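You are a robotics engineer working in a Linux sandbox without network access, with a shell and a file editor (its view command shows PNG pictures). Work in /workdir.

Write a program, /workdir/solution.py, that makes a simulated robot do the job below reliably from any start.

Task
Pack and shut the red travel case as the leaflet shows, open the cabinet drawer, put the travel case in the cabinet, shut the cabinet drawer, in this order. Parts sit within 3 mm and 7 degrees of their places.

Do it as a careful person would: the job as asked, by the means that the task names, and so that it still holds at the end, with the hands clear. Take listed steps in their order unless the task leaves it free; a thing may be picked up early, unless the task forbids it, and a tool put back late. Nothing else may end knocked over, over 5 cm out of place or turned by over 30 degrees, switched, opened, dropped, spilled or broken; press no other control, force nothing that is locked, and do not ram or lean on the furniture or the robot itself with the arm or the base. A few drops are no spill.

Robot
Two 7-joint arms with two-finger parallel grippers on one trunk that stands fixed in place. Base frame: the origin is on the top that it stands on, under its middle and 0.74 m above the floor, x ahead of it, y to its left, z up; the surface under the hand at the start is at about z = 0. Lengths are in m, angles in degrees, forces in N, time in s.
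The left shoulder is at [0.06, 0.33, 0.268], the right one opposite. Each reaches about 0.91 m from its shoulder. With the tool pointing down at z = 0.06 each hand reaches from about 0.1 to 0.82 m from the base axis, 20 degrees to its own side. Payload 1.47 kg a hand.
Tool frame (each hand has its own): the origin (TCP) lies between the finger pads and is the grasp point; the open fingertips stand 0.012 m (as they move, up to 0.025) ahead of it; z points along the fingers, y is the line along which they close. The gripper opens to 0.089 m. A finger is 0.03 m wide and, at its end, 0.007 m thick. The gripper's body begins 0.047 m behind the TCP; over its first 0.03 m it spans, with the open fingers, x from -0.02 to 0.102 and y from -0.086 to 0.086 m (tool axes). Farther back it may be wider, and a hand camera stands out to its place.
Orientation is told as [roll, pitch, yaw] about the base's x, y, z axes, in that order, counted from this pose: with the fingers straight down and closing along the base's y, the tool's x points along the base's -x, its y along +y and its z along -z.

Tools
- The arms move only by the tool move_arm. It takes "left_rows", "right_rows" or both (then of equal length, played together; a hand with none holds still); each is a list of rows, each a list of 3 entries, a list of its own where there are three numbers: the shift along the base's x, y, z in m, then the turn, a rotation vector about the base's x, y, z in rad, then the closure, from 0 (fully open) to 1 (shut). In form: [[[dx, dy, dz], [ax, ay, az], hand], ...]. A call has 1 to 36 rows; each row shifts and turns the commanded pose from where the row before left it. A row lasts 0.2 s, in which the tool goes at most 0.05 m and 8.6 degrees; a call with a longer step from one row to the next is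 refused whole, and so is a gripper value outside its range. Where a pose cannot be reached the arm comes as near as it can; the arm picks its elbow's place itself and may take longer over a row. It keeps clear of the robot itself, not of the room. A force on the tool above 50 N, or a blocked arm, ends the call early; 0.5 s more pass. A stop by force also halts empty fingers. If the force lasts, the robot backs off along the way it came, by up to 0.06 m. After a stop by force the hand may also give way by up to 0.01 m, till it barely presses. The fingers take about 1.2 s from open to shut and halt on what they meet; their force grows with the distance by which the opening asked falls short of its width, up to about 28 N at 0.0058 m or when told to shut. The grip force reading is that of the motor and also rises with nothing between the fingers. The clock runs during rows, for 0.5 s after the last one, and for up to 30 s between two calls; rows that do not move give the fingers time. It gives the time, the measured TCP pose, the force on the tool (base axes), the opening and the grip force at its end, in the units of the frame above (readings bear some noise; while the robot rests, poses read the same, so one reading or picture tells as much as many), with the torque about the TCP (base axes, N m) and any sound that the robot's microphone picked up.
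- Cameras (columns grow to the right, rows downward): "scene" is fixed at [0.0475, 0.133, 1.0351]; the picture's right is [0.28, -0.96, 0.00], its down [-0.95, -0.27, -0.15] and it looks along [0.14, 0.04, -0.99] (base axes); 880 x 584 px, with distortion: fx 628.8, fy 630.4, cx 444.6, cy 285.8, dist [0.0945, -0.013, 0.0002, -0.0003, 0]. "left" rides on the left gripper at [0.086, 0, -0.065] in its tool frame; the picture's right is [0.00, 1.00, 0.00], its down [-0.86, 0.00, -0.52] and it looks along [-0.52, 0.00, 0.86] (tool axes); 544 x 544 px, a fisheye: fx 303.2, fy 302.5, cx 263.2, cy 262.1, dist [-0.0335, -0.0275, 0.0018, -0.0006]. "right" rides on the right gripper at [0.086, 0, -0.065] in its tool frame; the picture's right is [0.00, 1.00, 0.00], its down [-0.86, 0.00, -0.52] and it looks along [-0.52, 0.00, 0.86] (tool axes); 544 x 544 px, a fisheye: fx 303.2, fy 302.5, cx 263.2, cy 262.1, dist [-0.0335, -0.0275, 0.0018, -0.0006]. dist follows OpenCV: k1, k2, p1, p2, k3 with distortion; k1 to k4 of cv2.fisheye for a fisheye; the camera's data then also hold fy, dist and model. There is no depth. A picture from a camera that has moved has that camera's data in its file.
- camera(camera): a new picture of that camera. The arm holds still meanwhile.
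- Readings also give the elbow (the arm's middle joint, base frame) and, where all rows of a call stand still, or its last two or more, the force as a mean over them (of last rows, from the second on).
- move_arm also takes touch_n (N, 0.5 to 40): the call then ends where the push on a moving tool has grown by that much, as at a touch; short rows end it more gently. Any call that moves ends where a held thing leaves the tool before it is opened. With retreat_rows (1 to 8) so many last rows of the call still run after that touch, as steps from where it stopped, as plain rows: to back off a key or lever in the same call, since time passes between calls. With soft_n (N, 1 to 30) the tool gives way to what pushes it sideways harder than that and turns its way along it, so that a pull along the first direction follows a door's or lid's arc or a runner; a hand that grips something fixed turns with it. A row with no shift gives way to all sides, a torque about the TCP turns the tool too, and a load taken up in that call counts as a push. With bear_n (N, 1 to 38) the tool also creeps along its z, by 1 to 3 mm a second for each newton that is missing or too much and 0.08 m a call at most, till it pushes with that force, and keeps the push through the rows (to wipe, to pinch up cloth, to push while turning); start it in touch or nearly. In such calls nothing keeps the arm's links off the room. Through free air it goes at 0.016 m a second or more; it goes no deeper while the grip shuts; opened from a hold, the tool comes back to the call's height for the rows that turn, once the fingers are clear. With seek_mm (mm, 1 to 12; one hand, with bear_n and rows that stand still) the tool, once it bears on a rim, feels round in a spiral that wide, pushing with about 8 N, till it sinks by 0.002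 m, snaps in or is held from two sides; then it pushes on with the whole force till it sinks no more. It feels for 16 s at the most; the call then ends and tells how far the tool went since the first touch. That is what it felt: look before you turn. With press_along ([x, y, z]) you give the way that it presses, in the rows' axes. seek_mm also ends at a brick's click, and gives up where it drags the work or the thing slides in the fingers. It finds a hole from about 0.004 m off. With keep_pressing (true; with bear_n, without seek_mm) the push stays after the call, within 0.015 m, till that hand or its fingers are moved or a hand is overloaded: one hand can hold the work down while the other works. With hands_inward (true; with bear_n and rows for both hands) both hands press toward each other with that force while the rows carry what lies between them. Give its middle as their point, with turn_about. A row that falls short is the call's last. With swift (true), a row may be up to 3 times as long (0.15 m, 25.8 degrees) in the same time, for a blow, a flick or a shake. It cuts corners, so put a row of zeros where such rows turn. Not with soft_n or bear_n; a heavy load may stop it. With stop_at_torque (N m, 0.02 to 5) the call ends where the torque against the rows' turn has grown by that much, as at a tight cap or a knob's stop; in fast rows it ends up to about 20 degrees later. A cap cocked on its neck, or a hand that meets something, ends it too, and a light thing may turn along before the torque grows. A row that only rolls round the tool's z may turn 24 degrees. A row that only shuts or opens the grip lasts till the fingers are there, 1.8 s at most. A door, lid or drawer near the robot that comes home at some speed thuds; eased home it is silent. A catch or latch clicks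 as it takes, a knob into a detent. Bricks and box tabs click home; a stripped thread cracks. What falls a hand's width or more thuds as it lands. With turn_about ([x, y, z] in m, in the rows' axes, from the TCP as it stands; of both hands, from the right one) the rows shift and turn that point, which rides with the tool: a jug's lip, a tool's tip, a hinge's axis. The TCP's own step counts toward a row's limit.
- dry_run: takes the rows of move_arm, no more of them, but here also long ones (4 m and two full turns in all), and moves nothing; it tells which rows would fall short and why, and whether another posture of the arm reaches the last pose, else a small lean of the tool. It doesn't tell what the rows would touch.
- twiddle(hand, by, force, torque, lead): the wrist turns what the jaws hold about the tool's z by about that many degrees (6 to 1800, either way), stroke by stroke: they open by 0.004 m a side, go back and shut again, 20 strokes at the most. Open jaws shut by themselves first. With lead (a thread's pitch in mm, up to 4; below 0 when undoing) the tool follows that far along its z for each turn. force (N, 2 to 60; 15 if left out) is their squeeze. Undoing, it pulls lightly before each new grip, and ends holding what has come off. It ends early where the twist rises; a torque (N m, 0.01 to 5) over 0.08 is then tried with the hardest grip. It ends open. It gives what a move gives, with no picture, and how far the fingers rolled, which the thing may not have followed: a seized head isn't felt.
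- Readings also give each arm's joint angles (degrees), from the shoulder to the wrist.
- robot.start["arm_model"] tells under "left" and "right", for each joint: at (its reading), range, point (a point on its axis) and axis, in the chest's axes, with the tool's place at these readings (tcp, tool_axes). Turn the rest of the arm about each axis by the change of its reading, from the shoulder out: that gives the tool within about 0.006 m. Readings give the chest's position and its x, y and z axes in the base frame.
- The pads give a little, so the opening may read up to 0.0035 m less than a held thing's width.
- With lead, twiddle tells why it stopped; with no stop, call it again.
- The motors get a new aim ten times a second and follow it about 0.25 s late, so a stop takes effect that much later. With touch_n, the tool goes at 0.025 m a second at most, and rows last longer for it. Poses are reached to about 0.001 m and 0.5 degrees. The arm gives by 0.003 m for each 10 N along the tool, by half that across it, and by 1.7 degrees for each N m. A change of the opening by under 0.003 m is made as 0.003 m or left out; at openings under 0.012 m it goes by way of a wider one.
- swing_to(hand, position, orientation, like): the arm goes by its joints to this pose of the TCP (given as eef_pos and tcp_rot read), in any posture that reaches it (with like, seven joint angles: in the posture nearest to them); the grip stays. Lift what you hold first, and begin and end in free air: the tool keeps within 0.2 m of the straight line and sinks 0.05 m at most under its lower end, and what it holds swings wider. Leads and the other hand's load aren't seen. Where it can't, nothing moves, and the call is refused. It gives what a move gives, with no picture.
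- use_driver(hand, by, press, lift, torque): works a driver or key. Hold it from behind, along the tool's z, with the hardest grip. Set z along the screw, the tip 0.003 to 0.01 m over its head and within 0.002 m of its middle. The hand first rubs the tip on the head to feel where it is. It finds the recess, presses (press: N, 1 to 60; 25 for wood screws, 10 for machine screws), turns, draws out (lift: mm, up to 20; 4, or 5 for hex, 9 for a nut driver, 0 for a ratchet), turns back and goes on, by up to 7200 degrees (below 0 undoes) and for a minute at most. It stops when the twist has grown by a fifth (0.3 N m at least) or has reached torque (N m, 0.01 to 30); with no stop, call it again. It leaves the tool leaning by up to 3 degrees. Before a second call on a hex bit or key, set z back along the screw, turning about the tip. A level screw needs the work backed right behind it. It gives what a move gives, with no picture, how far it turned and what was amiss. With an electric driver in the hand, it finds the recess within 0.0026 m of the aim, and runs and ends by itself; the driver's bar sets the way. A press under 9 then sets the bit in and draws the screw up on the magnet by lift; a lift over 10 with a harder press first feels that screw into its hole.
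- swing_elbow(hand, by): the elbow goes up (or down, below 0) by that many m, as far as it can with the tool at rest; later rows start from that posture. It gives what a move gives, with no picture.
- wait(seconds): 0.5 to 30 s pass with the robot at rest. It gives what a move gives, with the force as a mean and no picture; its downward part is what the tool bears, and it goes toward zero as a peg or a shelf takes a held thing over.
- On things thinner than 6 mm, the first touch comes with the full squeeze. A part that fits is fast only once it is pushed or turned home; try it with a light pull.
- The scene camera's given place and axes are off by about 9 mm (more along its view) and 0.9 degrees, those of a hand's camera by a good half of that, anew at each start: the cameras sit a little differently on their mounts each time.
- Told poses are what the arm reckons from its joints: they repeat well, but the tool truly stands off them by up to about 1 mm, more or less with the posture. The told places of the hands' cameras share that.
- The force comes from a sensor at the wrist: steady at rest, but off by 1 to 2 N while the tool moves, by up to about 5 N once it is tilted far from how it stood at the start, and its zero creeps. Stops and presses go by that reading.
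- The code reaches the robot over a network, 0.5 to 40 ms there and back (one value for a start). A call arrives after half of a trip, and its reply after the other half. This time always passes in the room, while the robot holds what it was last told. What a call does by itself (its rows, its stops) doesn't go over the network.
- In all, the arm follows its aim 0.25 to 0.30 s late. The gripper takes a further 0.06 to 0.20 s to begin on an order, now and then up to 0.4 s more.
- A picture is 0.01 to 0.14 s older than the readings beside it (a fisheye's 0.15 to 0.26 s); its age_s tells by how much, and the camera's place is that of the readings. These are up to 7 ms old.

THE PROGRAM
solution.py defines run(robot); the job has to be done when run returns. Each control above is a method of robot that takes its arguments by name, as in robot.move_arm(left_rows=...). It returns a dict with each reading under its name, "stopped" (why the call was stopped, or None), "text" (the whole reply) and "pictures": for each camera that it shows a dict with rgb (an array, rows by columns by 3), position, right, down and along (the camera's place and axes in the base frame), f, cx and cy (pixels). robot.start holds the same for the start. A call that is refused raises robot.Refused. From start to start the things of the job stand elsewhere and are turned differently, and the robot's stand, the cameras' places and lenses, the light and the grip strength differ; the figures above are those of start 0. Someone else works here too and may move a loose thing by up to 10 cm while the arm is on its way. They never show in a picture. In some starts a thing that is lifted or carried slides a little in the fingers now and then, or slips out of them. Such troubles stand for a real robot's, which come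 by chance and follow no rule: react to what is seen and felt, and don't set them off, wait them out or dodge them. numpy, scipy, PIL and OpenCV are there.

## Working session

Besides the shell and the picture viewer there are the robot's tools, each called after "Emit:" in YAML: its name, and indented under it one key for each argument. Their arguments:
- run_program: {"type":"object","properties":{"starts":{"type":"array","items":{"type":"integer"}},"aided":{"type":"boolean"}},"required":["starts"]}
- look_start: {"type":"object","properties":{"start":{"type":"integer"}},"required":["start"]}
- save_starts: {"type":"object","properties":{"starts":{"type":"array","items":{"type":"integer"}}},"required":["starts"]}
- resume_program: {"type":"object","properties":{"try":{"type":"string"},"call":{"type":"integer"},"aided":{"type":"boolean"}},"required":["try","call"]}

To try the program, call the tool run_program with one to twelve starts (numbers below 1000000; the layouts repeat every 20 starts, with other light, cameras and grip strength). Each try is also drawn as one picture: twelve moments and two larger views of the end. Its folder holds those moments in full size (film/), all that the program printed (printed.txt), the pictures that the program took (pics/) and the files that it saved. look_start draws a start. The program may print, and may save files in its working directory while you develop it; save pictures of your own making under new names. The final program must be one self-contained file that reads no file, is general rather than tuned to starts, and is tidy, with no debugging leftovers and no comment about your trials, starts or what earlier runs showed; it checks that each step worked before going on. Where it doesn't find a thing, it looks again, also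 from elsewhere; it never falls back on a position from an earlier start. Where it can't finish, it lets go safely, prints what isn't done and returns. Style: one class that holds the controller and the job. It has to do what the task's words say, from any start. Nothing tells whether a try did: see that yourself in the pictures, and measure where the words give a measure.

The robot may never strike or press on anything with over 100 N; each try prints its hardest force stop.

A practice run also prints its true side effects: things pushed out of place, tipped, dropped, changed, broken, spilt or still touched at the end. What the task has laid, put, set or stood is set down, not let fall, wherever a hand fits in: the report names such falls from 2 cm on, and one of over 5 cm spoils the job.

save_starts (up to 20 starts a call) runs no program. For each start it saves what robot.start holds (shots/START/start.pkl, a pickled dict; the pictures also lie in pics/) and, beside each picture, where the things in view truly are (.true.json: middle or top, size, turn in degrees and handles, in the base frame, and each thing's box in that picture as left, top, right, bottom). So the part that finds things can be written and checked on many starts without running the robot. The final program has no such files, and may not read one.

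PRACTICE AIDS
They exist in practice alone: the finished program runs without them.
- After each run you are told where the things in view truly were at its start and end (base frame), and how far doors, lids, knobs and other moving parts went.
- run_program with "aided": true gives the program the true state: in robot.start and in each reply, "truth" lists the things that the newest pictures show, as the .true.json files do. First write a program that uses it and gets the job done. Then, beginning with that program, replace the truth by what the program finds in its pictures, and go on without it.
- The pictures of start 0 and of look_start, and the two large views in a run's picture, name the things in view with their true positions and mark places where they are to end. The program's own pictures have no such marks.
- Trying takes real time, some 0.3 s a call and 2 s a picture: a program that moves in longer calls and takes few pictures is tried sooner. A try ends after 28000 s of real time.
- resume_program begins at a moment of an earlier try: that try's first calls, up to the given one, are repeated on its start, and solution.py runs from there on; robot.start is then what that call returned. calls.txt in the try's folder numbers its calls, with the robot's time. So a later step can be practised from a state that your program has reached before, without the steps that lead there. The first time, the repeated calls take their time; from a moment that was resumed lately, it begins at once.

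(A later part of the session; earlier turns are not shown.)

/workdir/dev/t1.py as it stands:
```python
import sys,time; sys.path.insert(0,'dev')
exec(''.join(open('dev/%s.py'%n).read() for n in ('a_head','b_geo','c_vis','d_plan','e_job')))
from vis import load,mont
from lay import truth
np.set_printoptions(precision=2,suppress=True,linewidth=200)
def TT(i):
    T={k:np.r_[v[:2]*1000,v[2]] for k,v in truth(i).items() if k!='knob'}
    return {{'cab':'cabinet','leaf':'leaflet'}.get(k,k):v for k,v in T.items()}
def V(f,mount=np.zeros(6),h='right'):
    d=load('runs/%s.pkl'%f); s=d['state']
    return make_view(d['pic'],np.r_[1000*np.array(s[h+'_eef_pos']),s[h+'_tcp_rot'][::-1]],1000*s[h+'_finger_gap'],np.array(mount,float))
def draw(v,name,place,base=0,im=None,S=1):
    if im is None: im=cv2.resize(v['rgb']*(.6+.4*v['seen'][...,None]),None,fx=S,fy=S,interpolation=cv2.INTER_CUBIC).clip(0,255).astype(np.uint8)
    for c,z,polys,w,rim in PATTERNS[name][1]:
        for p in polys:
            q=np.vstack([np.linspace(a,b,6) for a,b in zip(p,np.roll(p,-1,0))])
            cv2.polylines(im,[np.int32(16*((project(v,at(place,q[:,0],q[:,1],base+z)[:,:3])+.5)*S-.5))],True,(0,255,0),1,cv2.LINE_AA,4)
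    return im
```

Emit:
run_program:
  starts: [224,225,226,227,228,229,230,231,232,233,234,235]

```text
start 224: the program ran to its end; ended at 1174 s after 776 calls; force stops 0; side effects: none; picture: runs/117_start224/film.png
truly, at the start (base frame, m): travel case middle [0.203, 0.089, 0.007], turned -26.0 degrees; knurled cuticle pusher middle [0.253, -0.087, 0.02], turned -111.0 degrees; brass ear pick middle [0.343, -0.121, 0.02], turned -111.0 degrees; pocket nail file middle [0.283, -0.098, 0.02], turned -111.0 degrees; fingernail clipper middle [0.223, -0.076, 0.021], turned -111.0 degrees; slant tweezers middle [0.373, -0.132, 0.021], turned -111.0 degrees; toenail clipper middle [0.313, -0.11, 0.022], turned -111.0 degrees; cabinet drawer middle [0.438, 0.335, 0.034], slid to 0.0 (shut 0.0, open 0.135); manicure leaflet middle [0.553, -0.102, 0.133], turned -82.0 degrees; one drawer cabinet middle [0.463, 0.321, 0.046], turned -120.0 degrees; tool rest middle [0.298, -0.104, 0.009], turned -111.0 degrees
truly, at the end (base frame, m): cabinet drawer middle [0.438, 0.335, 0.034], slid to 0.0 (shut 0.0, open 0.135)
truly, parts that move: cabinet drawer slides from 0 (shut) to 135 (open) mm: 0 at the start, 0 to 135 on the way, 0 at the end; toenail clipper elastic slides from 0 (shut) to 4 (open) mm: -0 at the start, -0 to 0.4 on the way, 0.3 at the end; slant tweezers elastic slides from 0 (shut) to 4 (open) mm: -0 at the start, -0 to 0.4 on the way, 0.4 at the end; fingernail clipper elastic slides from 0 (shut) to 4 (open) mm: -0 at the start, -0 to 0.4 on the way, 0.3 at the end; knurled cuticle pusher elastic slides from 0 (shut) to 4 (open) mm: -0 at the start, -0 to 0.3 on the way, 0.3 at the end; brass ear pick elastic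 slides from 0 (shut) to 4 (open) mm: -0 at the start, -0 to 0.3 on the way, 0.3 at the end; travel case lid turns from 0 (shut) to 180 (open) degrees: 180 at the start, -0 to 181 on the way, -0 at the end; pocket nail file elastic slides from 0 (shut) to 4 (open) mm: -0 at the start, -0 to 0.3 on the way, 0.3 at the end
Done.

start 225: the program ran to its end; ended at 1242 s after 839 calls; force stops 0; side effects: none; picture: runs/117_start225/film.png
truly, at the start (base frame, m): travel case middle [0.358, -0.07, 0.007], turned 7.0 degrees; knurled cuticle pusher middle [0.301, -0.208, 0.02], turned -91.0 degrees; brass ear pick middle [0.397, -0.21, 0.02], turned -91.0 degrees; pocket nail file middle [0.333, -0.208, 0.02], turned -91.0 degrees; fingernail clipper middle [0.269, -0.207, 0.021], turned -91.0 degrees; slant tweezers middle [0.429, -0.21, 0.021], turned -91.0 degrees; toenail clipper middle [0.365, -0.209, 0.022], turned -91.0 degrees; cabinet drawer middle [0.425, 0.261, 0.034], slid to 0.0 (shut 0.0, open 0.135); tool rest middle [0.349, -0.209, 0.009], turned -91.0 degrees; one drawer cabinet middle [0.454, 0.26, 0.046], turned -93.0 degrees; toenail clipper elastic middle [0.338, -0.088, 0.008], slid to -0.0 (shut 0.0, open 0.004); manicure leaflet middle [0.656, -0.149, 0.133], turned -100.0 degrees; slant tweezers elastic middle [0.336, -0.072, 0.007], slid to -0.0 (shut 0.0, open 0.004); fingernail clipper elastic middle [0.334, -0.056, 0.007], slid to -0.0 (shut 0.0, open 0.004); pocket nail file elastic middle [0.331, -0.032, 0.009], slid to -0.0 (shut 0.0, open 0.004); travel case lid middle [0.35, -0.013, 0.004], turned to 180.0 degrees (shut 0.0, open 180.0)
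truly, at the end (base frame, m): cabinet drawer middle [0.423, 0.263, 0.034], slid to 0.0 (shut 0.0, open 0.135)
truly, parts that move: cabinet drawer slides from 0 (shut) to 135 (open) mm: 0 at the start, 0 to 135 on the way, 0 at the end; toenail clipper elastic slides from 0 (shut) to 4 (open) mm: -0 at the start, -0 to 0.4 on the way, 0.4 at the end; slant tweezers elastic slides from 0 (shut) to 4 (open) mm: -0 at the start, -0 to 0.5 on the way, 0.4 at the end; fingernail clipper elastic slides from 0 (shut) to 4 (open) mm: -0 at the start, -0 to 0.5 on the way, 0.4 at the end; pocket nail file elastic slides from 0 (shut) to 4 (open) mm: -0 at the start, -0 to 0.3 on the way, 0.3 at the end; travel case lid turns from 0 (shut) to 180 (open) degrees: 180 at the start, -0 to 181 on the way, -0 at the end; knurled cuticle pusher elastic slides from 0 (shut) to 4 (open) mm: -0 at the start, -0 to 0.3 on the way, 0.3 at the end; brass ear pick elastic slides from 0 (shut) to 4 (open) mm: -0 at the start, -0 to 0.3 on the way, 0.3 at the end
Done.

start 226: the program ran to its end; ended at 1558 s after 1041 calls; force stops 0; side effects: none; picture: runs/117_start226/film.png
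truly, at the start (base frame, m): travel case middle [0.406, -0.07, 0.007], turned -4.0 degrees; knurled cuticle pusher middle [0.311, -0.305, 0.02], turned -81.0 degrees; brass ear pick middle [0.406, -0.29, 0.02], turned -81.0 degrees; pocket nail file middle [0.342, -0.3, 0.02], turned -81.0 degrees; fingernail clipper middle [0.279, -0.31, 0.021], turned -81.0 degrees; slant tweezers middle [0.437, -0.285, 0.021], turned -81.0 degrees; toenail clipper middle [0.374, -0.295, 0.022], turned -81.0 degrees; cabinet drawer middle [0.367, 0.246, 0.034], slid to 0.0 (shut 0.0, open 0.135); one drawer cabinet middle [0.391, 0.23, 0.046], turned -124.0 degrees; manicure leaflet middle [0.628, -0.228, 0.133], turned -96.0 degrees; tool rest middle [0.358, -0.297, 0.009], turned -81.0 degrees; toenail clipper elastic middle [0.383, -0.084, 0.008], slid to -0.0 (shut 0.0, open 0.004); slant tweezers elastic middle [0.384, -0.068, 0.007], slid to -0.0 (shut 0.0, open 0.004); fingernail clipper elastic middle [0.385, -0.052, 0.007], slid to -0.0 (shut 0.0, open 0.004); knurled cuticle pusher elastic middle [0.389, 0.006, 0.009], slid to -0.0 (shut 0.0, open 0.004); brass ear pick elastic middle [0.388, -0.011, 0.009], slid to -0.0 (shut 0.0, open 0.004)
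truly, at the end (base frame, m): cabinet drawer middle [0.367, 0.246, 0.034], slid to 0.0 (shut 0.0, open 0.135)
truly, parts that move: cabinet drawer slides from 0 (shut) to 135 (open) mm: 0 at the start, 0 to 135 on the way, 0 at the end; toenail clipper elastic slides from 0 (shut) to 4 (open) mm: -0 at the start, -0 to 0.4 on the way, 0.4 at the end; slant tweezers elastic slides from 0 (shut) to 4 (open) mm: -0 at the start, -0 to 0.5 on the way, 0.4 at the end; fingernail clipper elastic slides from 0 (shut) to 4 (open) mm: -0 at the start, -0 to 0.4 on the way, 0.2 at the end; knurled cuticle pusher elastic slides from 0 (shut) to 4 (open) mm: -0 at the start, -0 to 0.3 on the way, 0.3 at the end; brass ear pick elastic slides from 0 (shut) to 4 (open) mm: -0 at the start, -0 to 0.3 on the way, 0.3 at the end; travel case lid turns from 0 (shut) to 180 (open) degrees: 180 at the start, -0 to 181 on the way, -0 at the end; pocket nail file elastic slides from 0 (shut) to 4 (open) mm: -0 at the start, -0 to 0.3 on the way, 0.3 at the end
pack the ear pick: the right arm stopped: stopped in row 7 (right hand): the held thing left the tool; the commanded pose is now the measured one
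Done.

start 227: the program ran to its end; ended at 1189 s after 738 calls; force stops 0; side effects: none; picture: runs/117_start227/film.png
truly, at the start (base frame, m): travel case middle [0.251, -0.046, 0.007], turned 84.0 degrees; knurled cuticle pusher middle [0.113, -0.184, 0.02], turned -89.0 degrees; brass ear pick middle [0.209, -0.183, 0.02], turned -89.0 degrees; pocket nail file middle [0.145, -0.184, 0.02], turned -89.0 degrees; fingernail clipper middle [0.081, -0.185, 0.021], turned -89.0 degrees; slant tweezers middle [0.241, -0.182, 0.021], turned -89.0 degrees; toenail clipper middle [0.177, -0.183, 0.022], turned -89.0 degrees; cabinet drawer middle [0.331, 0.279, 0.034], slid to 0.0 (shut 0.0, open 0.135); manicure leaflet middle [0.542, -0.181, 0.133], turned -81.0 degrees; one drawer cabinet middle [0.358, 0.287, 0.046], turned -72.0 degrees; toenail clipper elastic middle [0.264, -0.069, 0.008], slid to -0.0 (shut 0.0, open 0.004); slant tweezers elastic middle [0.248, -0.068, 0.007], slid to -0.0 (shut 0.0, open 0.004); fingernail clipper elastic middle [0.232, -0.066, 0.007], slid to -0.0 (shut 0.0, open 0.004); pocket nail file elastic middle [0.207, -0.064, 0.009], slid to -0.0 (shut 0.0, open 0.004); brass ear pick elastic middle [0.191, -0.062, 0.009], slid to -0.0 (shut 0.0, open 0.004); travel case lid middle [0.193, -0.04, 0.004], turned to 180.0 degrees (shut 0.0, open 180.0)
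truly, at the end (base frame, m): travel case middle [0.356, 0.295, 0.03], turned 105.0 degrees; cabinet drawer middle [0.357, 0.294, 0.034], slid to -0.0 (shut 0.0, open 0.135); travel case lid middle [0.356, 0.295, 0.046], turned to -0.0 degrees (shut 0.0, open 180.0); one drawer cabinet middle [0.385, 0.302, 0.046], turned -75.0 degrees
truly, parts that move: cabinet drawer slides from 0 (shut) to 135 (open) mm: 0 at the start, 0 to 134.6 on the way, -0 at the end; toenail clipper elastic slides from 0 (shut) to 4 (open) mm: -0 at the start, -0 to 0.4 on the way, 0.3 at the end; slant tweezers elastic slides from 0 (shut) to 4 (open) mm: -0 at the start, -0 to 0.5 on the way, 0.4 at the end; fingernail clipper elastic slides from 0 (shut) to 4 (open) mm: -0 at the start, -0 to 0.6 on the way, 0.5 at the end; pocket nail file elastic slides from 0 (shut) to 4 (open) mm: -0 at the start, -0 to 0.3 on the way, 0.3 at the end; brass ear pick elastic slides from 0 (shut) to 4 (open) mm: -0 at the start, -0 to 0.3 on the way, 0.3 at the end; travel case lid turns from 0 (shut) to 180 (open) degrees: 180 at the start, -0 to 181 on the way, -0 at the end; knurled cuticle pusher elastic slides from 0 (shut) to 4 (open) mm: -0 at the start, -0 to 0.3 on the way, 0.3 at the end
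Done.

start 228: the program ran to its end; ended at 1248 s after 811 calls; force stops 0; side effects: none; picture: runs/117_start228/film.png
truly, at the start (base frame, m): travel case middle [0.304, -0.028, 0.007], turned -74.0 degrees; knurled cuticle pusher middle [0.235, -0.201, 0.02], turned -83.0 degrees; brass ear pick middle [0.33, -0.189, 0.02], turned -83.0 degrees; pocket nail file middle [0.266, -0.197, 0.02], turned -83.0 degrees; fingernail clipper middle [0.203, -0.205, 0.021], turned -83.0 degrees; slant tweezers middle [0.362, -0.185, 0.021], turned -83.0 degrees; toenail clipper middle [0.298, -0.193, 0.022], turned -83.0 degrees; cabinet drawer middle [0.401, 0.362, 0.034], slid to 0.0 (shut 0.0, open 0.135); one drawer cabinet middle [0.429, 0.356, 0.046], turned -102.0 degrees; manicure leaflet middle [0.534, -0.071, 0.133], turned -81.0 degrees; travel case lid middle [0.36, -0.012, 0.004], turned to 180.0 degrees (shut 0.0, open 180.0); knurled cuticle pusher elastic middle [0.37, 0.013, 0.009], slid to -0.0 (shut 0.0, open 0.004); brass ear pick elastic middle [0.354, 0.009, 0.009], slid to -0.0 (shut 0.0, open 0.004); pocket nail file elastic middle [0.338, 0.005, 0.009], slid to -0.0 (shut 0.0, open 0.004); fingernail clipper elastic middle [0.315, -0.002, 0.007], slid to -0.0 (shut 0.0, open 0.004); tool rest middle [0.282, -0.195, 0.009], turned -83.0 degrees
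truly, at the end (base frame, m): cabinet drawer middle [0.4, 0.362, 0.034], slid to 0.0 (shut 0.0, open 0.135); one drawer cabinet middle [0.428, 0.356, 0.046], turned -101.0 degrees
truly, parts that move: cabinet drawer slides from 0 (shut) to 135 (open) mm: 0 at the start, 0 to 135 on the way, 0 at the end; travel case lid turns from 0 (shut) to 180 (open) degrees: 180 at the start, -0 to 181 on the way, -0 at the end; knurled cuticle pusher elastic slides from 0 (shut) to 4 (open) mm: -0 at the start, -0 to 0.3 on the way, 0.3 at the end; brass ear pick elastic slides from 0 (shut) to 4 (open) mm: -0 at the start, -0 to 0.3 on the way, 0.3 at the end; pocket nail file elastic slides from 0 (shut) to 4 (open) mm: -0 at the start, -0 to 0.3 on the way, 0.3 at the end; fingernail clipper elastic slides from 0 (shut) to 4 (open) mm: -0 at the start, -0 to 0.4 on the way, 0.3 at the end; toenail clipper elastic slides from 0 (shut) to 4 (open) mm: -0 at the start, -0 to 0.4 on the way, 0.3 at the end; slant tweezers elastic slides from 0 (shut) to 4 (open) mm: -0 at the start, -0 to 0.5 on the way, 0.4 at the end
Done.

start 229: the program ran to its end; ended at 1255 s after 823 calls; force stops 0; side effects: none; picture: runs/117_start229/film.png
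truly, at the start (base frame, m): travel case middle [0.354, -0.166, 0.007], turned 95.0 degrees; knurled cuticle pusher middle [0.099, -0.192, 0.02], turned -90.0 degrees; brass ear pick middle [0.195, -0.192, 0.02], turned -90.0 degrees; pocket nail file middle [0.131, -0.192, 0.02], turned -90.0 degrees; fingernail clipper middle [0.067, -0.192, 0.021], turned -90.0 degrees; slant tweezers middle [0.227, -0.192, 0.021], turned -90.0 degrees; toenail clipper middle [0.163, -0.192, 0.022], turned -90.0 degrees; cabinet drawer middle [0.372, 0.206, 0.034], slid to 0.0 (shut 0.0, open 0.135); manicure leaflet middle [0.542, -0.197, 0.133], turned -87.0 degrees; toenail clipper elastic middle [0.371, -0.187, 0.008], slid to -0.0 (shut 0.0, open 0.004); slant tweezers elastic middle [0.355, -0.188, 0.007], slid to -0.0 (shut 0.0, open 0.004); fingernail clipper elastic middle [0.339, -0.19, 0.007], slid to -0.0 (shut 0.0, open 0.004); one drawer cabinet middle [0.401, 0.209, 0.046], turned -84.0 degrees; pocket nail file elastic middle [0.315, -0.192, 0.009], slid to -0.0 (shut 0.0, open 0.004); brass ear pick elastic middle [0.298, -0.194, 0.009], slid to -0.0 (shut 0.0, open 0.004); knurled cuticle pusher elastic middle [0.282, -0.195, 0.009], slid to -0.0 (shut 0.0, open 0.004)
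truly, at the end (base frame, m): cabinet drawer middle [0.372, 0.206, 0.034], slid to 0.0 (shut 0.0, open 0.135)
truly, parts that move: cabinet drawer slides from 0 (shut) to 135 (open) mm: 0 at the start, 0 to 135 on the way, 0 at the end; toenail clipper elastic slides from 0 (shut) to 4 (open) mm: -0 at the start, -0 to 0.4 on the way, 0.3 at the end; slant tweezers elastic slides from 0 (shut) to 4 (open) mm: -0 at the start, -0 to 0.5 on the way, 0.4 at the end; fingernail clipper elastic slides from 0 (shut) to 4 (open) mm: -0 at the start, -0 to 0.4 on the way, 0.2 at the end; pocket nail file elastic slides from 0 (shut) to 4 (open) mm: -0 at the start, -0 to 0.3 on the way, 0.3 at the end; brass ear pick elastic slides from 0 (shut) to 4 (open) mm: -0 at the start, -0 to 0.3 on the way, 0.3 at the end; knurled cuticle pusher elastic slides from 0 (shut) to 4 (open) mm: -0 at the start, -0 to 0.3 on the way, 0.3 at the end; travel case lid turns from 0 (shut) to 180 (open) degrees: 180 at the start, -0 to 181 on the way, -0 at the end
Done.

start 230: the program ran to its end; ended at 1456 s after 966 calls; force stops 0; side effects: none; picture: runs/117_start230/film.png
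truly, at the start (base frame, m): travel case middle [0.414, -0.084, 0.007], turned 6.0 degrees; knurled cuticle pusher middle [0.348, -0.182, 0.02], turned -95.0 degrees; brass ear pick middle [0.444, -0.191, 0.02], turned -95.0 degrees; pocket nail file middle [0.38, -0.185, 0.02], turned -95.0 degrees; fingernail clipper middle [0.317, -0.179, 0.021], turned -95.0 degrees; slant tweezers middle [0.476, -0.194, 0.021], turned -95.0 degrees; toenail clipper middle [0.412, -0.188, 0.022], turned -95.0 degrees; cabinet drawer middle [0.378, 0.232, 0.034], slid to 0.0 (shut 0.0, open 0.135); manicure leaflet middle [0.632, -0.146, 0.133], turned -92.0 degrees; tool rest middle [0.396, -0.186, 0.009], turned -95.0 degrees; toenail clipper elastic middle [0.394, -0.102, 0.008], slid to -0.0 (shut 0.0, open 0.004); slant tweezers elastic middle [0.392, -0.085, 0.007], slid to -0.0 (shut 0.0, open 0.004); fingernail clipper elastic middle [0.39, -0.069, 0.007], slid to -0.0 (shut 0.0, open 0.004); one drawer cabinet middle [0.407, 0.232, 0.046], turned -90.0 degrees; pocket nail file elastic middle [0.388, -0.045, 0.009], slid to -0.0 (shut 0.0, open 0.004); brass ear pick elastic middle [0.386, -0.029, 0.009], slid to -0.0 (shut 0.0, open 0.004)
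truly, at the end (base frame, m): travel case middle [0.376, 0.232, 0.03], turned -90.0 degrees; cabinet drawer middle [0.378, 0.232, 0.034], slid to 0.0 (shut 0.0, open 0.135)
truly, parts that move: cabinet drawer slides from 0 (shut) to 135 (open) mm: 0 at the start, 0 to 135 on the way, 0 at the end; toenail clipper elastic slides from 0 (shut) to 4 (open) mm: -0 at the start, -0 to 0.6 on the way, 0.5 at the end; slant tweezers elastic slides from 0 (shut) to 4 (open) mm: -0 at the start, -0 to 0.5 on the way, 0.4 at the end; fingernail clipper elastic slides from 0 (shut) to 4 (open) mm: -0 at the start, -0 to 0.3 on the way, 0.2 at the end; pocket nail file elastic slides from 0 (shut) to 4 (open) mm: -0 at the start, -0 to 0.3 on the way, 0.3 at the end; brass ear pick elastic slides from 0 (shut) to 4 (open) mm: -0 at the start, -0 to 0.3 on the way, 0.3 at the end; knurled cuticle pusher elastic slides from 0 (shut) to 4 (open) mm: -0 at the start, -0 to 0.3 on the way, 0.3 at the end; travel case lid turns from 0 (shut) to 180 (open) degrees: 180 at the start, -0 to 181 on the way, -0 at the end
Done.

start 231: the program ran to its end; ended at 1109 s after 734 calls; force stops 0; side effects: none; picture: runs/117_start231/film.png
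truly, at the start (base frame, m): travel case middle [0.321, -0.062, 0.007], turned -41.0 degrees; knurled cuticle pusher middle [0.181, -0.222, 0.02], turned -96.0 degrees; brass ear pick middle [0.276, -0.232, 0.02], turned -96.0 degrees; pocket nail file middle [0.213, -0.225, 0.02], turned -96.0 degrees; fingernail clipper middle [0.149, -0.219, 0.021], turned -96.0 degrees; slant tweezers middle [0.308, -0.235, 0.021], turned -96.0 degrees; toenail clipper middle [0.244, -0.228, 0.022], turned -96.0 degrees; cabinet drawer middle [0.384, 0.248, 0.034], slid to 0.0 (shut 0.0, open 0.135); manicure leaflet middle [0.581, -0.174, 0.133], turned -79.0 degrees; one drawer cabinet middle [0.411, 0.256, 0.046], turned -73.0 degrees; toenail clipper elastic middle [0.294, -0.059, 0.008], slid to -0.0 (shut 0.0, open 0.004); slant tweezers elastic middle [0.305, -0.047, 0.007], slid to -0.0 (shut 0.0, open 0.004); travel case lid middle [0.359, -0.018, 0.004], turned to 180.0 degrees (shut 0.0, open 180.0); fingernail clipper elastic middle [0.316, -0.035, 0.007], slid to -0.0 (shut 0.0, open 0.004); pocket nail file elastic middle [0.332, -0.016, 0.009], slid to -0.0 (shut 0.0, open 0.004); brass ear pick elastic middle [0.342, -0.004, 0.009], slid to -0.0 (shut 0.0, open 0.004)
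truly, at the end (base frame, m): cabinet drawer middle [0.384, 0.248, 0.034], slid to -0.0 (shut 0.0, open 0.135)
truly, parts that move: cabinet drawer slides from 0 (shut) to 135 (open) mm: 0 at the start, 0 to 135 on the way, -0 at the end; toenail clipper elastic slides from 0 (shut) to 4 (open) mm: -0 at the start, -0 to 0.6 on the way, 0.5 at the end; slant tweezers elastic slides from 0 (shut) to 4 (open) mm: -0 at the start, -0 to 0.5 on the way, 0.5 at the end; travel case lid turns from 0 (shut) to 180 (open) degrees: 180 at the start, -0 to 181 on the way, -0 at the end; fingernail clipper elastic slides from 0 (shut) to 4 (open) mm: -0 at the start, -0 to 0.6 on the way, 0.5 at the end; pocket nail file elastic slides from 0 (shut) to 4 (open) mm: -0 at the start, -0 to 0.3 on the way, 0.3 at the end; brass ear pick elastic slides from 0 (shut) to 4 (open) mm: -0 at the start, -0 to 0.3 on the way, 0.3 at the end; knurled cuticle pusher elastic slides from 0 (shut) to 4 (open) mm: -0 at the start, -0 to 0.3 on the way, 0.3 at the end
Done.

start 232: the program ran to its end; ended at 1422 s after 967 calls; force stops 0; side effects: none; picture: runs/117_start232/film.png
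truly, at the start (base frame, m): travel case middle [0.395, -0.098, 0.007], turned -122.0 degrees; knurled cuticle pusher middle [0.308, -0.299, 0.02], turned -82.0 degrees; brass ear pick middle [0.403, -0.286, 0.02], turned -82.0 degrees; pocket nail file middle [0.34, -0.294, 0.02], turned -82.0 degrees; fingernail clipper middle [0.276, -0.303, 0.021], turned -82.0 degrees; slant tweezers middle [0.435, -0.281, 0.021], turned -82.0 degrees; toenail clipper middle [0.372, -0.29, 0.022], turned -82.0 degrees; cabinet drawer middle [0.427, 0.239, 0.034], slid to 0.0 (shut 0.0, open 0.135); one drawer cabinet middle [0.452, 0.225, 0.046], turned -119.0 degrees; toenail clipper elastic middle [0.394, -0.071, 0.008], slid to -0.0 (shut 0.0, open 0.004); slant tweezers elastic middle [0.408, -0.08, 0.007], slid to -0.0 (shut 0.0, open 0.004); fingernail clipper elastic middle [0.421, -0.088, 0.007], slid to -0.0 (shut 0.0, open 0.004); pocket nail file elastic middle [0.442, -0.101, 0.009], slid to -0.0 (shut 0.0, open 0.004); travel case lid middle [0.445, -0.128, 0.004], turned to 180.0 degrees (shut 0.0, open 180.0); manicure leaflet middle [0.609, -0.163, 0.133], turned -92.0 degrees; knurled cuticle pusher elastic middle [0.47, -0.118, 0.009], slid to -0.0 (shut 0.0, open 0.004)
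truly, at the end (base frame, m): cabinet drawer middle [0.426, 0.239, 0.034], slid to 0.0 (shut 0.0, open 0.135)
truly, parts that move: cabinet drawer slides from 0 (shut) to 135 (open) mm: 0 at the start, 0 to 135 on the way, 0 at the end; toenail clipper elastic slides from 0 (shut) to 4 (open) mm: -0 at the start, -0 to 0.4 on the way, 0.4 at the end; slant tweezers elastic slides from 0 (shut) to 4 (open) mm: -0 at the start, -0 to 0.5 on the way, 0.4 at the end; fingernail clipper elastic slides from 0 (shut) to 4 (open) mm: -0 at the start, -0 to 0.4 on the way, 0.3 at the end; pocket nail file elastic slides from 0 (shut) to 4 (open) mm: -0 at the start, -0 to 0.3 on the way, 0.3 at the end; travel case lid turns from 0 (shut) to 180 (open) degrees: 180 at the start, -0 to 181 on the way, -0 at the end; knurled cuticle pusher elastic slides from 0 (shut) to 4 (open) mm: -0 at the start, -0 to 0.3 on the way, 0.3 at the end; brass ear pick elastic slides from 0 (shut) to 4 (open) mm: -0 at the start, -0 to 0.3 on the way, 0.3 at the end
pack the fingernail clipper: the right arm stopped: stopped in row 9 (right hand): the held thing left the tool; the commanded pose is now the measured one
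Done.

start 233: the program ran to its end; ended at 1444 s after 961 calls; force stops 0; side effects: none; picture: runs/117_start233/film.png
truly, at the start (base frame, m): travel case middle [0.217, -0.016, 0.007], turned 0.0 degrees; knurled cuticle pusher middle [0.36, -0.211, 0.02], turned -95.0 degrees; brass ear pick middle [0.456, -0.22, 0.02], turned -95.0 degrees; pocket nail file middle [0.392, -0.214, 0.02], turned -95.0 degrees; fingernail clipper middle [0.328, -0.208, 0.021], turned -95.0 degrees; slant tweezers middle [0.488, -0.222, 0.021], turned -95.0 degrees; toenail clipper middle [0.424, -0.217, 0.022], turned -95.0 degrees; cabinet drawer middle [0.388, 0.283, 0.034], slid to 0.0 (shut 0.0, open 0.135); one drawer cabinet middle [0.416, 0.288, 0.046], turned -80.0 degrees; tool rest middle [0.408, -0.215, 0.009], turned -95.0 degrees; manicure leaflet middle [0.643, -0.111, 0.133], turned -95.0 degrees; toenail clipper elastic middle [0.195, -0.032, 0.008], slid to -0.0 (shut 0.0, open 0.004); slant tweezers elastic middle [0.195, -0.015, 0.007], slid to -0.0 (shut 0.0, open 0.004); knurled cuticle pusher elastic middle [0.195, 0.058, 0.009], slid to -0.0 (shut 0.0, open 0.004); travel case lid middle [0.217, 0.042, 0.004], turned to 180.0 degrees (shut 0.0, open 180.0); fingernail clipper elastic middle [0.195, 0.001, 0.007], slid to -0.0 (shut 0.0, open 0.004)
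truly, at the end (base frame, m): cabinet drawer middle [0.388, 0.283, 0.034], slid to -0.0 (shut 0.0, open 0.135)
truly, parts that move: cabinet drawer slides from 0 (shut) to 135 (open) mm: 0 at the start, 0 to 135 on the way, -0 at the end; toenail clipper elastic slides from 0 (shut) to 4 (open) mm: -0 at the start, -0 to 0.4 on the way, 0.3 at the end; slant tweezers elastic slides from 0 (shut) to 4 (open) mm: -0 at the start, -0 to 0.5 on the way, 0.4 at the end; knurled cuticle pusher elastic slides from 0 (shut) to 4 (open) mm: -0 at the start, -0 to 0.3 on the way, 0.3 at the end; travel case lid turns from 0 (shut) to 180 (open) degrees: 180 at the start, -0 to 181 on the way, -0 at the end; fingernail clipper elastic slides from 0 (shut) to 4 (open) mm: -0 at the start, -0 to 0.5 on the way, 0.3 at the end; brass ear pick elastic slides from 0 (shut) to 4 (open) mm: -0 at the start, -0 to 0.3 on the way, 0.3 at the end; pocket nail file elastic slides from 0 (shut) to 4 (open) mm: -0 at the start, -0 to 0.3 on the way, 0.3 at the end
Done.

start 234: the program ran to its end; ended at 959 s after 637 calls; force stops 0; side effects: none; picture: runs/117_start234/film.png
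truly, at the start (base frame, m): travel case middle [0.437, -0.074, 0.007], turned 136.0 degrees; knurled cuticle pusher middle [0.399, -0.261, 0.02], turned -126.0 degrees; brass ear pick middle [0.477, -0.317, 0.02], turned -126.0 degrees; pocket nail file middle [0.425, -0.28, 0.02], turned -126.0 degrees; fingernail clipper middle [0.374, -0.242, 0.021], turned -126.0 degrees; slant tweezers middle [0.503, -0.336, 0.021], turned -126.0 degrees; toenail clipper middle [0.451, -0.298, 0.022], turned -126.0 degrees; cabinet drawer middle [0.41, 0.275, 0.034], slid to 0.0 (shut 0.0, open 0.135); tool rest middle [0.438, -0.289, 0.009], turned -126.0 degrees; knurled cuticle pusher elastic middle [0.401, -0.143, 0.009], slid to -0.0 (shut 0.0, open 0.004); brass ear pick elastic middle [0.412, -0.131, 0.009], slid to -0.0 (shut 0.0, open 0.004); pocket nail file elastic middle [0.424, -0.119, 0.009], slid to -0.0 (shut 0.0, open 0.004); one drawer cabinet middle [0.439, 0.273, 0.046], turned -94.0 degrees; travel case lid middle [0.397, -0.116, 0.004], turned to 180.0 degrees (shut 0.0, open 180.0); fingernail clipper elastic middle [0.441, -0.102, 0.007], slid to -0.0 (shut 0.0, open 0.004); slant tweezers elastic middle [0.452, -0.09, 0.007], slid to -0.0 (shut 0.0, open 0.004)
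truly, at the end (base frame, m): travel case middle [0.406, 0.275, 0.03], turned -94.0 degrees; cabinet drawer middle [0.41, 0.275, 0.034], slid to 0.0 (shut 0.0, open 0.135)
truly, parts that move: cabinet drawer slides from 0 (shut) to 135 (open) mm: 0 at the start, 0 to 135 on the way, 0 at the end; knurled cuticle pusher elastic slides from 0 (shut) to 4 (open) mm: -0 at the start, -0 to 0.3 on the way, 0.3 at the end; brass ear pick elastic slides from 0 (shut) to 4 (open) mm: -0 at the start, -0 to 0.3 on the way, 0.3 at the end; pocket nail file elastic slides from 0 (shut) to 4 (open) mm: -0 at the start, -0 to 0.3 on the way, 0.3 at the end; travel case lid turns from 0 (shut) to 180 (open) degrees: 180 at the start, -0 to 181 on the way, -0 at the end; fingernail clipper elastic slides from 0 (shut) to 4 (open) mm: -0 at the start, -0 to 0.5 on the way, 0.4 at the end; slant tweezers elastic slides from 0 (shut) to 4 (open) mm: -0 at the start, -0 to 0.5 on the way, 0.4 at the end; toenail clipper elastic slides from 0 (shut) to 4 (open) mm: -0 at the start, -0 to 0.5 on the way, 0.4 at the end
Done.

start 235: the program ran to its end; ended at 1475 s after 963 calls; force stops 0; side effects: none; picture: runs/117_start235/film.png
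truly, at the start (base frame, m): travel case middle [0.253, -0.006, 0.007], turned -152.0 degrees; knurled cuticle pusher middle [0.147, -0.209, 0.02], turned -72.0 degrees; brass ear pick middle [0.238, -0.178, 0.02], turned -72.0 degrees; pocket nail file middle [0.177, -0.199, 0.02], turned -72.0 degrees; fingernail clipper middle [0.116, -0.219, 0.021], turned -72.0 degrees; slant tweezers middle [0.268, -0.168, 0.021], turned -72.0 degrees; toenail clipper middle [0.208, -0.189, 0.022], turned -72.0 degrees; cabinet drawer middle [0.413, 0.275, 0.034], slid to 0.0 (shut 0.0, open 0.135); one drawer cabinet middle [0.439, 0.287, 0.046], turned -65.0 degrees; manicure leaflet middle [0.572, -0.166, 0.133], turned -96.0 degrees; knurled cuticle pusher elastic middle [0.307, -0.061, 0.009], slid to -0.0 (shut 0.0, open 0.004); brass ear pick elastic middle [0.299, -0.047, 0.009], slid to -0.0 (shut 0.0, open 0.004); travel case lid middle [0.279, -0.057, 0.004], turned to 180.0 degrees (shut 0.0, open 180.0); pocket nail file elastic middle [0.291, -0.032, 0.009], slid to -0.0 (shut 0.0, open 0.004); fingernail clipper elastic middle [0.28, -0.01, 0.007], slid to -0.0 (shut 0.0, open 0.004); tool rest middle [0.192, -0.194, 0.009], turned -72.0 degrees
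truly, at the end (base frame, m): travel case middle [0.409, 0.276, 0.03], turned -66.0 degrees; cabinet drawer middle [0.413, 0.275, 0.034], slid to 0.0 (shut 0.0, open 0.135)
truly, parts that move: cabinet drawer slides from 0 (shut) to 135 (open) mm: 0 at the start, 0 to 135 on the way, 0 at the end; knurled cuticle pusher elastic slides from 0 (shut) to 4 (open) mm: -0 at the start, -0 to 0.3 on the way, 0.3 at the end; brass ear pick elastic slides from 0 (shut) to 4 (open) mm: -0 at the start, -0 to 0.3 on the way, 0.3 at the end; travel case lid turns from 0 (shut) to 180 (open) degrees: 180 at the start, -0 to 181 on the way, -0 at the end; pocket nail file elastic slides from 0 (shut) to 4 (open) mm: -0 at the start, -0 to 0.3 on the way, 0.3 at the end; fingernail clipper elastic slides from 0 (shut) to 4 (open) mm: -0 at the start, -0 to 0.3 on the way, 0.2 at the end; slant tweezers elastic slides from 0 (shut) to 4 (open) mm: -0 at the start, -0 to 0.5 on the way, 0.4 at the end; toenail clipper elastic slides from 0 (shut) to 4 (open) mm: -0 at the start, -0 to 0.4 on the way, 0.3 at the end
Done.
```

```bash
cd /workdir; cat dev/ver.py; python dev/ver.py 117
```

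```text
# ver.py RUN: measure the packed tools in the last picture of the open case of each try -> v/a.png
exec(open('dev/t1.py').read())
import glob,json
np.set_printoptions(precision=1)
def view_of(f):
    j=json.load(open(f[:-3]+'json')); j['rgb']=cv2.imread(f)[...,::-1].copy()
    r,d,a=(np.array(j[k]) for k in('right','down','along'))
    y=r; x=-.86*d-.52*a; z=-.52*d+.86*a; x,z=unit(x),unit(z)
    M=np.c_[x,y,z]; e=Rotation.from_matrix(M*[-1,1,-1]).as_euler('ZYX',degrees=True)
    p=1000*np.array(j['position'])-M@CAMERA
    return make_view(j,np.r_[p,e],12,np.zeros(6))
ims=[]
for d in sorted(glob.glob('runs/%03d_start%s'%(int(sys.argv[1]),(sys.argv[2:] or '*')[0]))):
    files=sorted(glob.glob(d+'/pics/*_*.png'),key=lambda f:int(f.split('/')[-1].split('_')[0]))[::-1]
    shown=0
    for f,flip in product(files[:45],(0,180)):
        if 'scene' in f: continue
        v=view_of(f); o=v['origin']
        if o[2]>270: continue
        place,s=match([v],'case',np.r_[o[:2],0],70,180)
        if s<.25: continue
        place=place+[0,0,flip]
        mount=np.zeros(6); ok=True
        for span in (12,6,3,2,2):
            e=trace({**v,'mount':mount},'case',place,span)
            if len(e[0])<50: ok=False;break
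            place,mount,mis=solve([v],[e],place,mount,1,max(.5,span/5))
        if not ok or mis>.6: continue
        v['mount']=mount; out=[]
        for t in TOOLS:
            lining=at(place,*grid(np.linspace(-66,66,5),np.sign(t.lane)*np.array([4,53.5]),[RIM]))
            loop=at(place,*grid((-27.5,-16),t.lane+np.array([-9,9]),(t.floor,t.floor+t.height+2)))
            ins=masked(on_red(v),covered(v,lining[:,:3])*(1-covered(v,loop[:,:3])))
            p,sc=match([ins],t.name,shifted(place,LOOP_X,t.lane),(10,5),10,t.floor)
            x,y=local(place,p); out.append((x-LOOP_X,y-t.lane,wrap(p[2]-place[2]),sc))
        out=np.array(out)
        if out[:,3].min()<.15: continue
        print(d[5:],f.split('/')[-1],' | '.join('%4.1f %4.1f %4.1f'%tuple(r[:3]) for r in out),' max %.1f mm %.1f deg'%(np.hypot(out[:,0],out[:,1]).max(),abs(out[:,2]).max()))
        yy,xx=np.mgrid[-60:60:1/2.2,-74:74:1/2.2]
        px=project(v,at(place,xx,-yy,9.)[...,:3]).astype(np.float32)
        im=cv2.remap(v['rgb'],px,None,cv2.INTER_CUBIC); cv2.putText(im,d.split('start')[1],(230,20),0,.6,(255,255,0),2); ims.append(im)
        break
    else: print(d,'no picture')
mont(ims,4,'/workdir/v/a.png')
117_start224 727_left.png  0.4  0.4  0.0 | -0.4 -1.2  1.5 |  1.6  0.4  3.5 |  1.2  0.8  0.0 |  1.6  2.0 -1.0 |  1.2  1.2  0.0  max 2.6 mm 3.5 deg
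117_start225 747_right.png  0.0  0.4 -1.0 |  0.4 -0.0  0.5 |  0.4  0.8  0.0 |  0.4  0.8  0.0 |  0.4  0.8  0.0 |  0.0 -0.0  0.0  max 0.9 mm 1.0 deg
117_start226 987_right.png -0.8  0.0 -2.5 |  0.8 -0.8  0.5 |  1.6  0.8  2.5 |  1.6  0.4  0.0 |  0.8  1.2  0.0 | -0.0  0.4  0.0  max 1.8 mm 2.5 deg
117_start227 613_right.png -0.4  0.4 -1.0 |  1.2 -1.2  0.5 |  0.8  0.4  1.5 |  0.0 -0.0  0.0 |  1.6  0.4 -1.0 |  1.2  0.0 -1.0  max 1.7 mm 1.5 deg
117_start228 725_right.png  0.0  0.4  0.0 |  1.6  0.0  0.5 |  1.6  0.8  0.0 |  2.0  0.4  0.0 |  1.6  0.8 -1.5 |  1.2  0.8 -0.5  max 2.0 mm 1.5 deg
117_start229 727_right.png  0.4  0.4 -2.0 |  0.8 -1.2  0.0 |  0.8  0.4  1.5 |  2.4 -0.4  0.0 |  2.0  1.2 -1.0 |  1.6  0.8  0.0  max 2.4 mm 2.0 deg
117_start230 865_right.png  1.6  0.4 -1.0 |  1.2 -0.8  0.5 |  0.8  0.8  2.0 |  2.0 -0.0  0.0 |  0.0  0.8  0.0 |  1.2 -0.0  0.0  max 2.0 mm 2.0 deg
117_start231 616_right.png  0.4 -0.4  1.5 | -1.2 -1.2  0.5 | -1.2  0.8  2.5 | -0.8  0.0  0.0 | -0.8  1.6 -0.5 | -1.2  0.4  0.0  max 1.8 mm 2.5 deg
117_start232 916_right.png  0.8 -0.4 -1.0 |  0.0 -0.8 -1.0 |  1.2  0.4  2.0 |  1.2  0.8  0.0 |  1.2  2.4 -0.5 |  1.2  1.2 -0.5  max 2.7 mm 2.0 deg
117_start233 865_right.png -0.8  0.4 -1.0 |  1.6 -1.2  1.0 | -0.4  0.8  0.0 |  0.8  0.4  0.0 |  1.2  1.2  0.0 |  0.4  0.8  1.0  max 2.0 mm 1.0 deg
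117_start234 542_right.png -0.4  0.4  0.0 |  0.4 -0.8  0.0 | -0.8  0.4  1.5 |  0.4  0.4  0.0 |  0.4  2.0 -0.5 |  0.4  0.8  0.0  max 2.0 mm 1.5 deg
117_start235 881_right.png  0.4 -0.4 -1.5 |  1.2 -1.2  0.0 |  0.8  0.8  0.5 |  2.0  0.0  0.0 |  1.2  1.2  0.0 |  1.2  0.4  0.0  max 2.0 mm 1.5 deg
```

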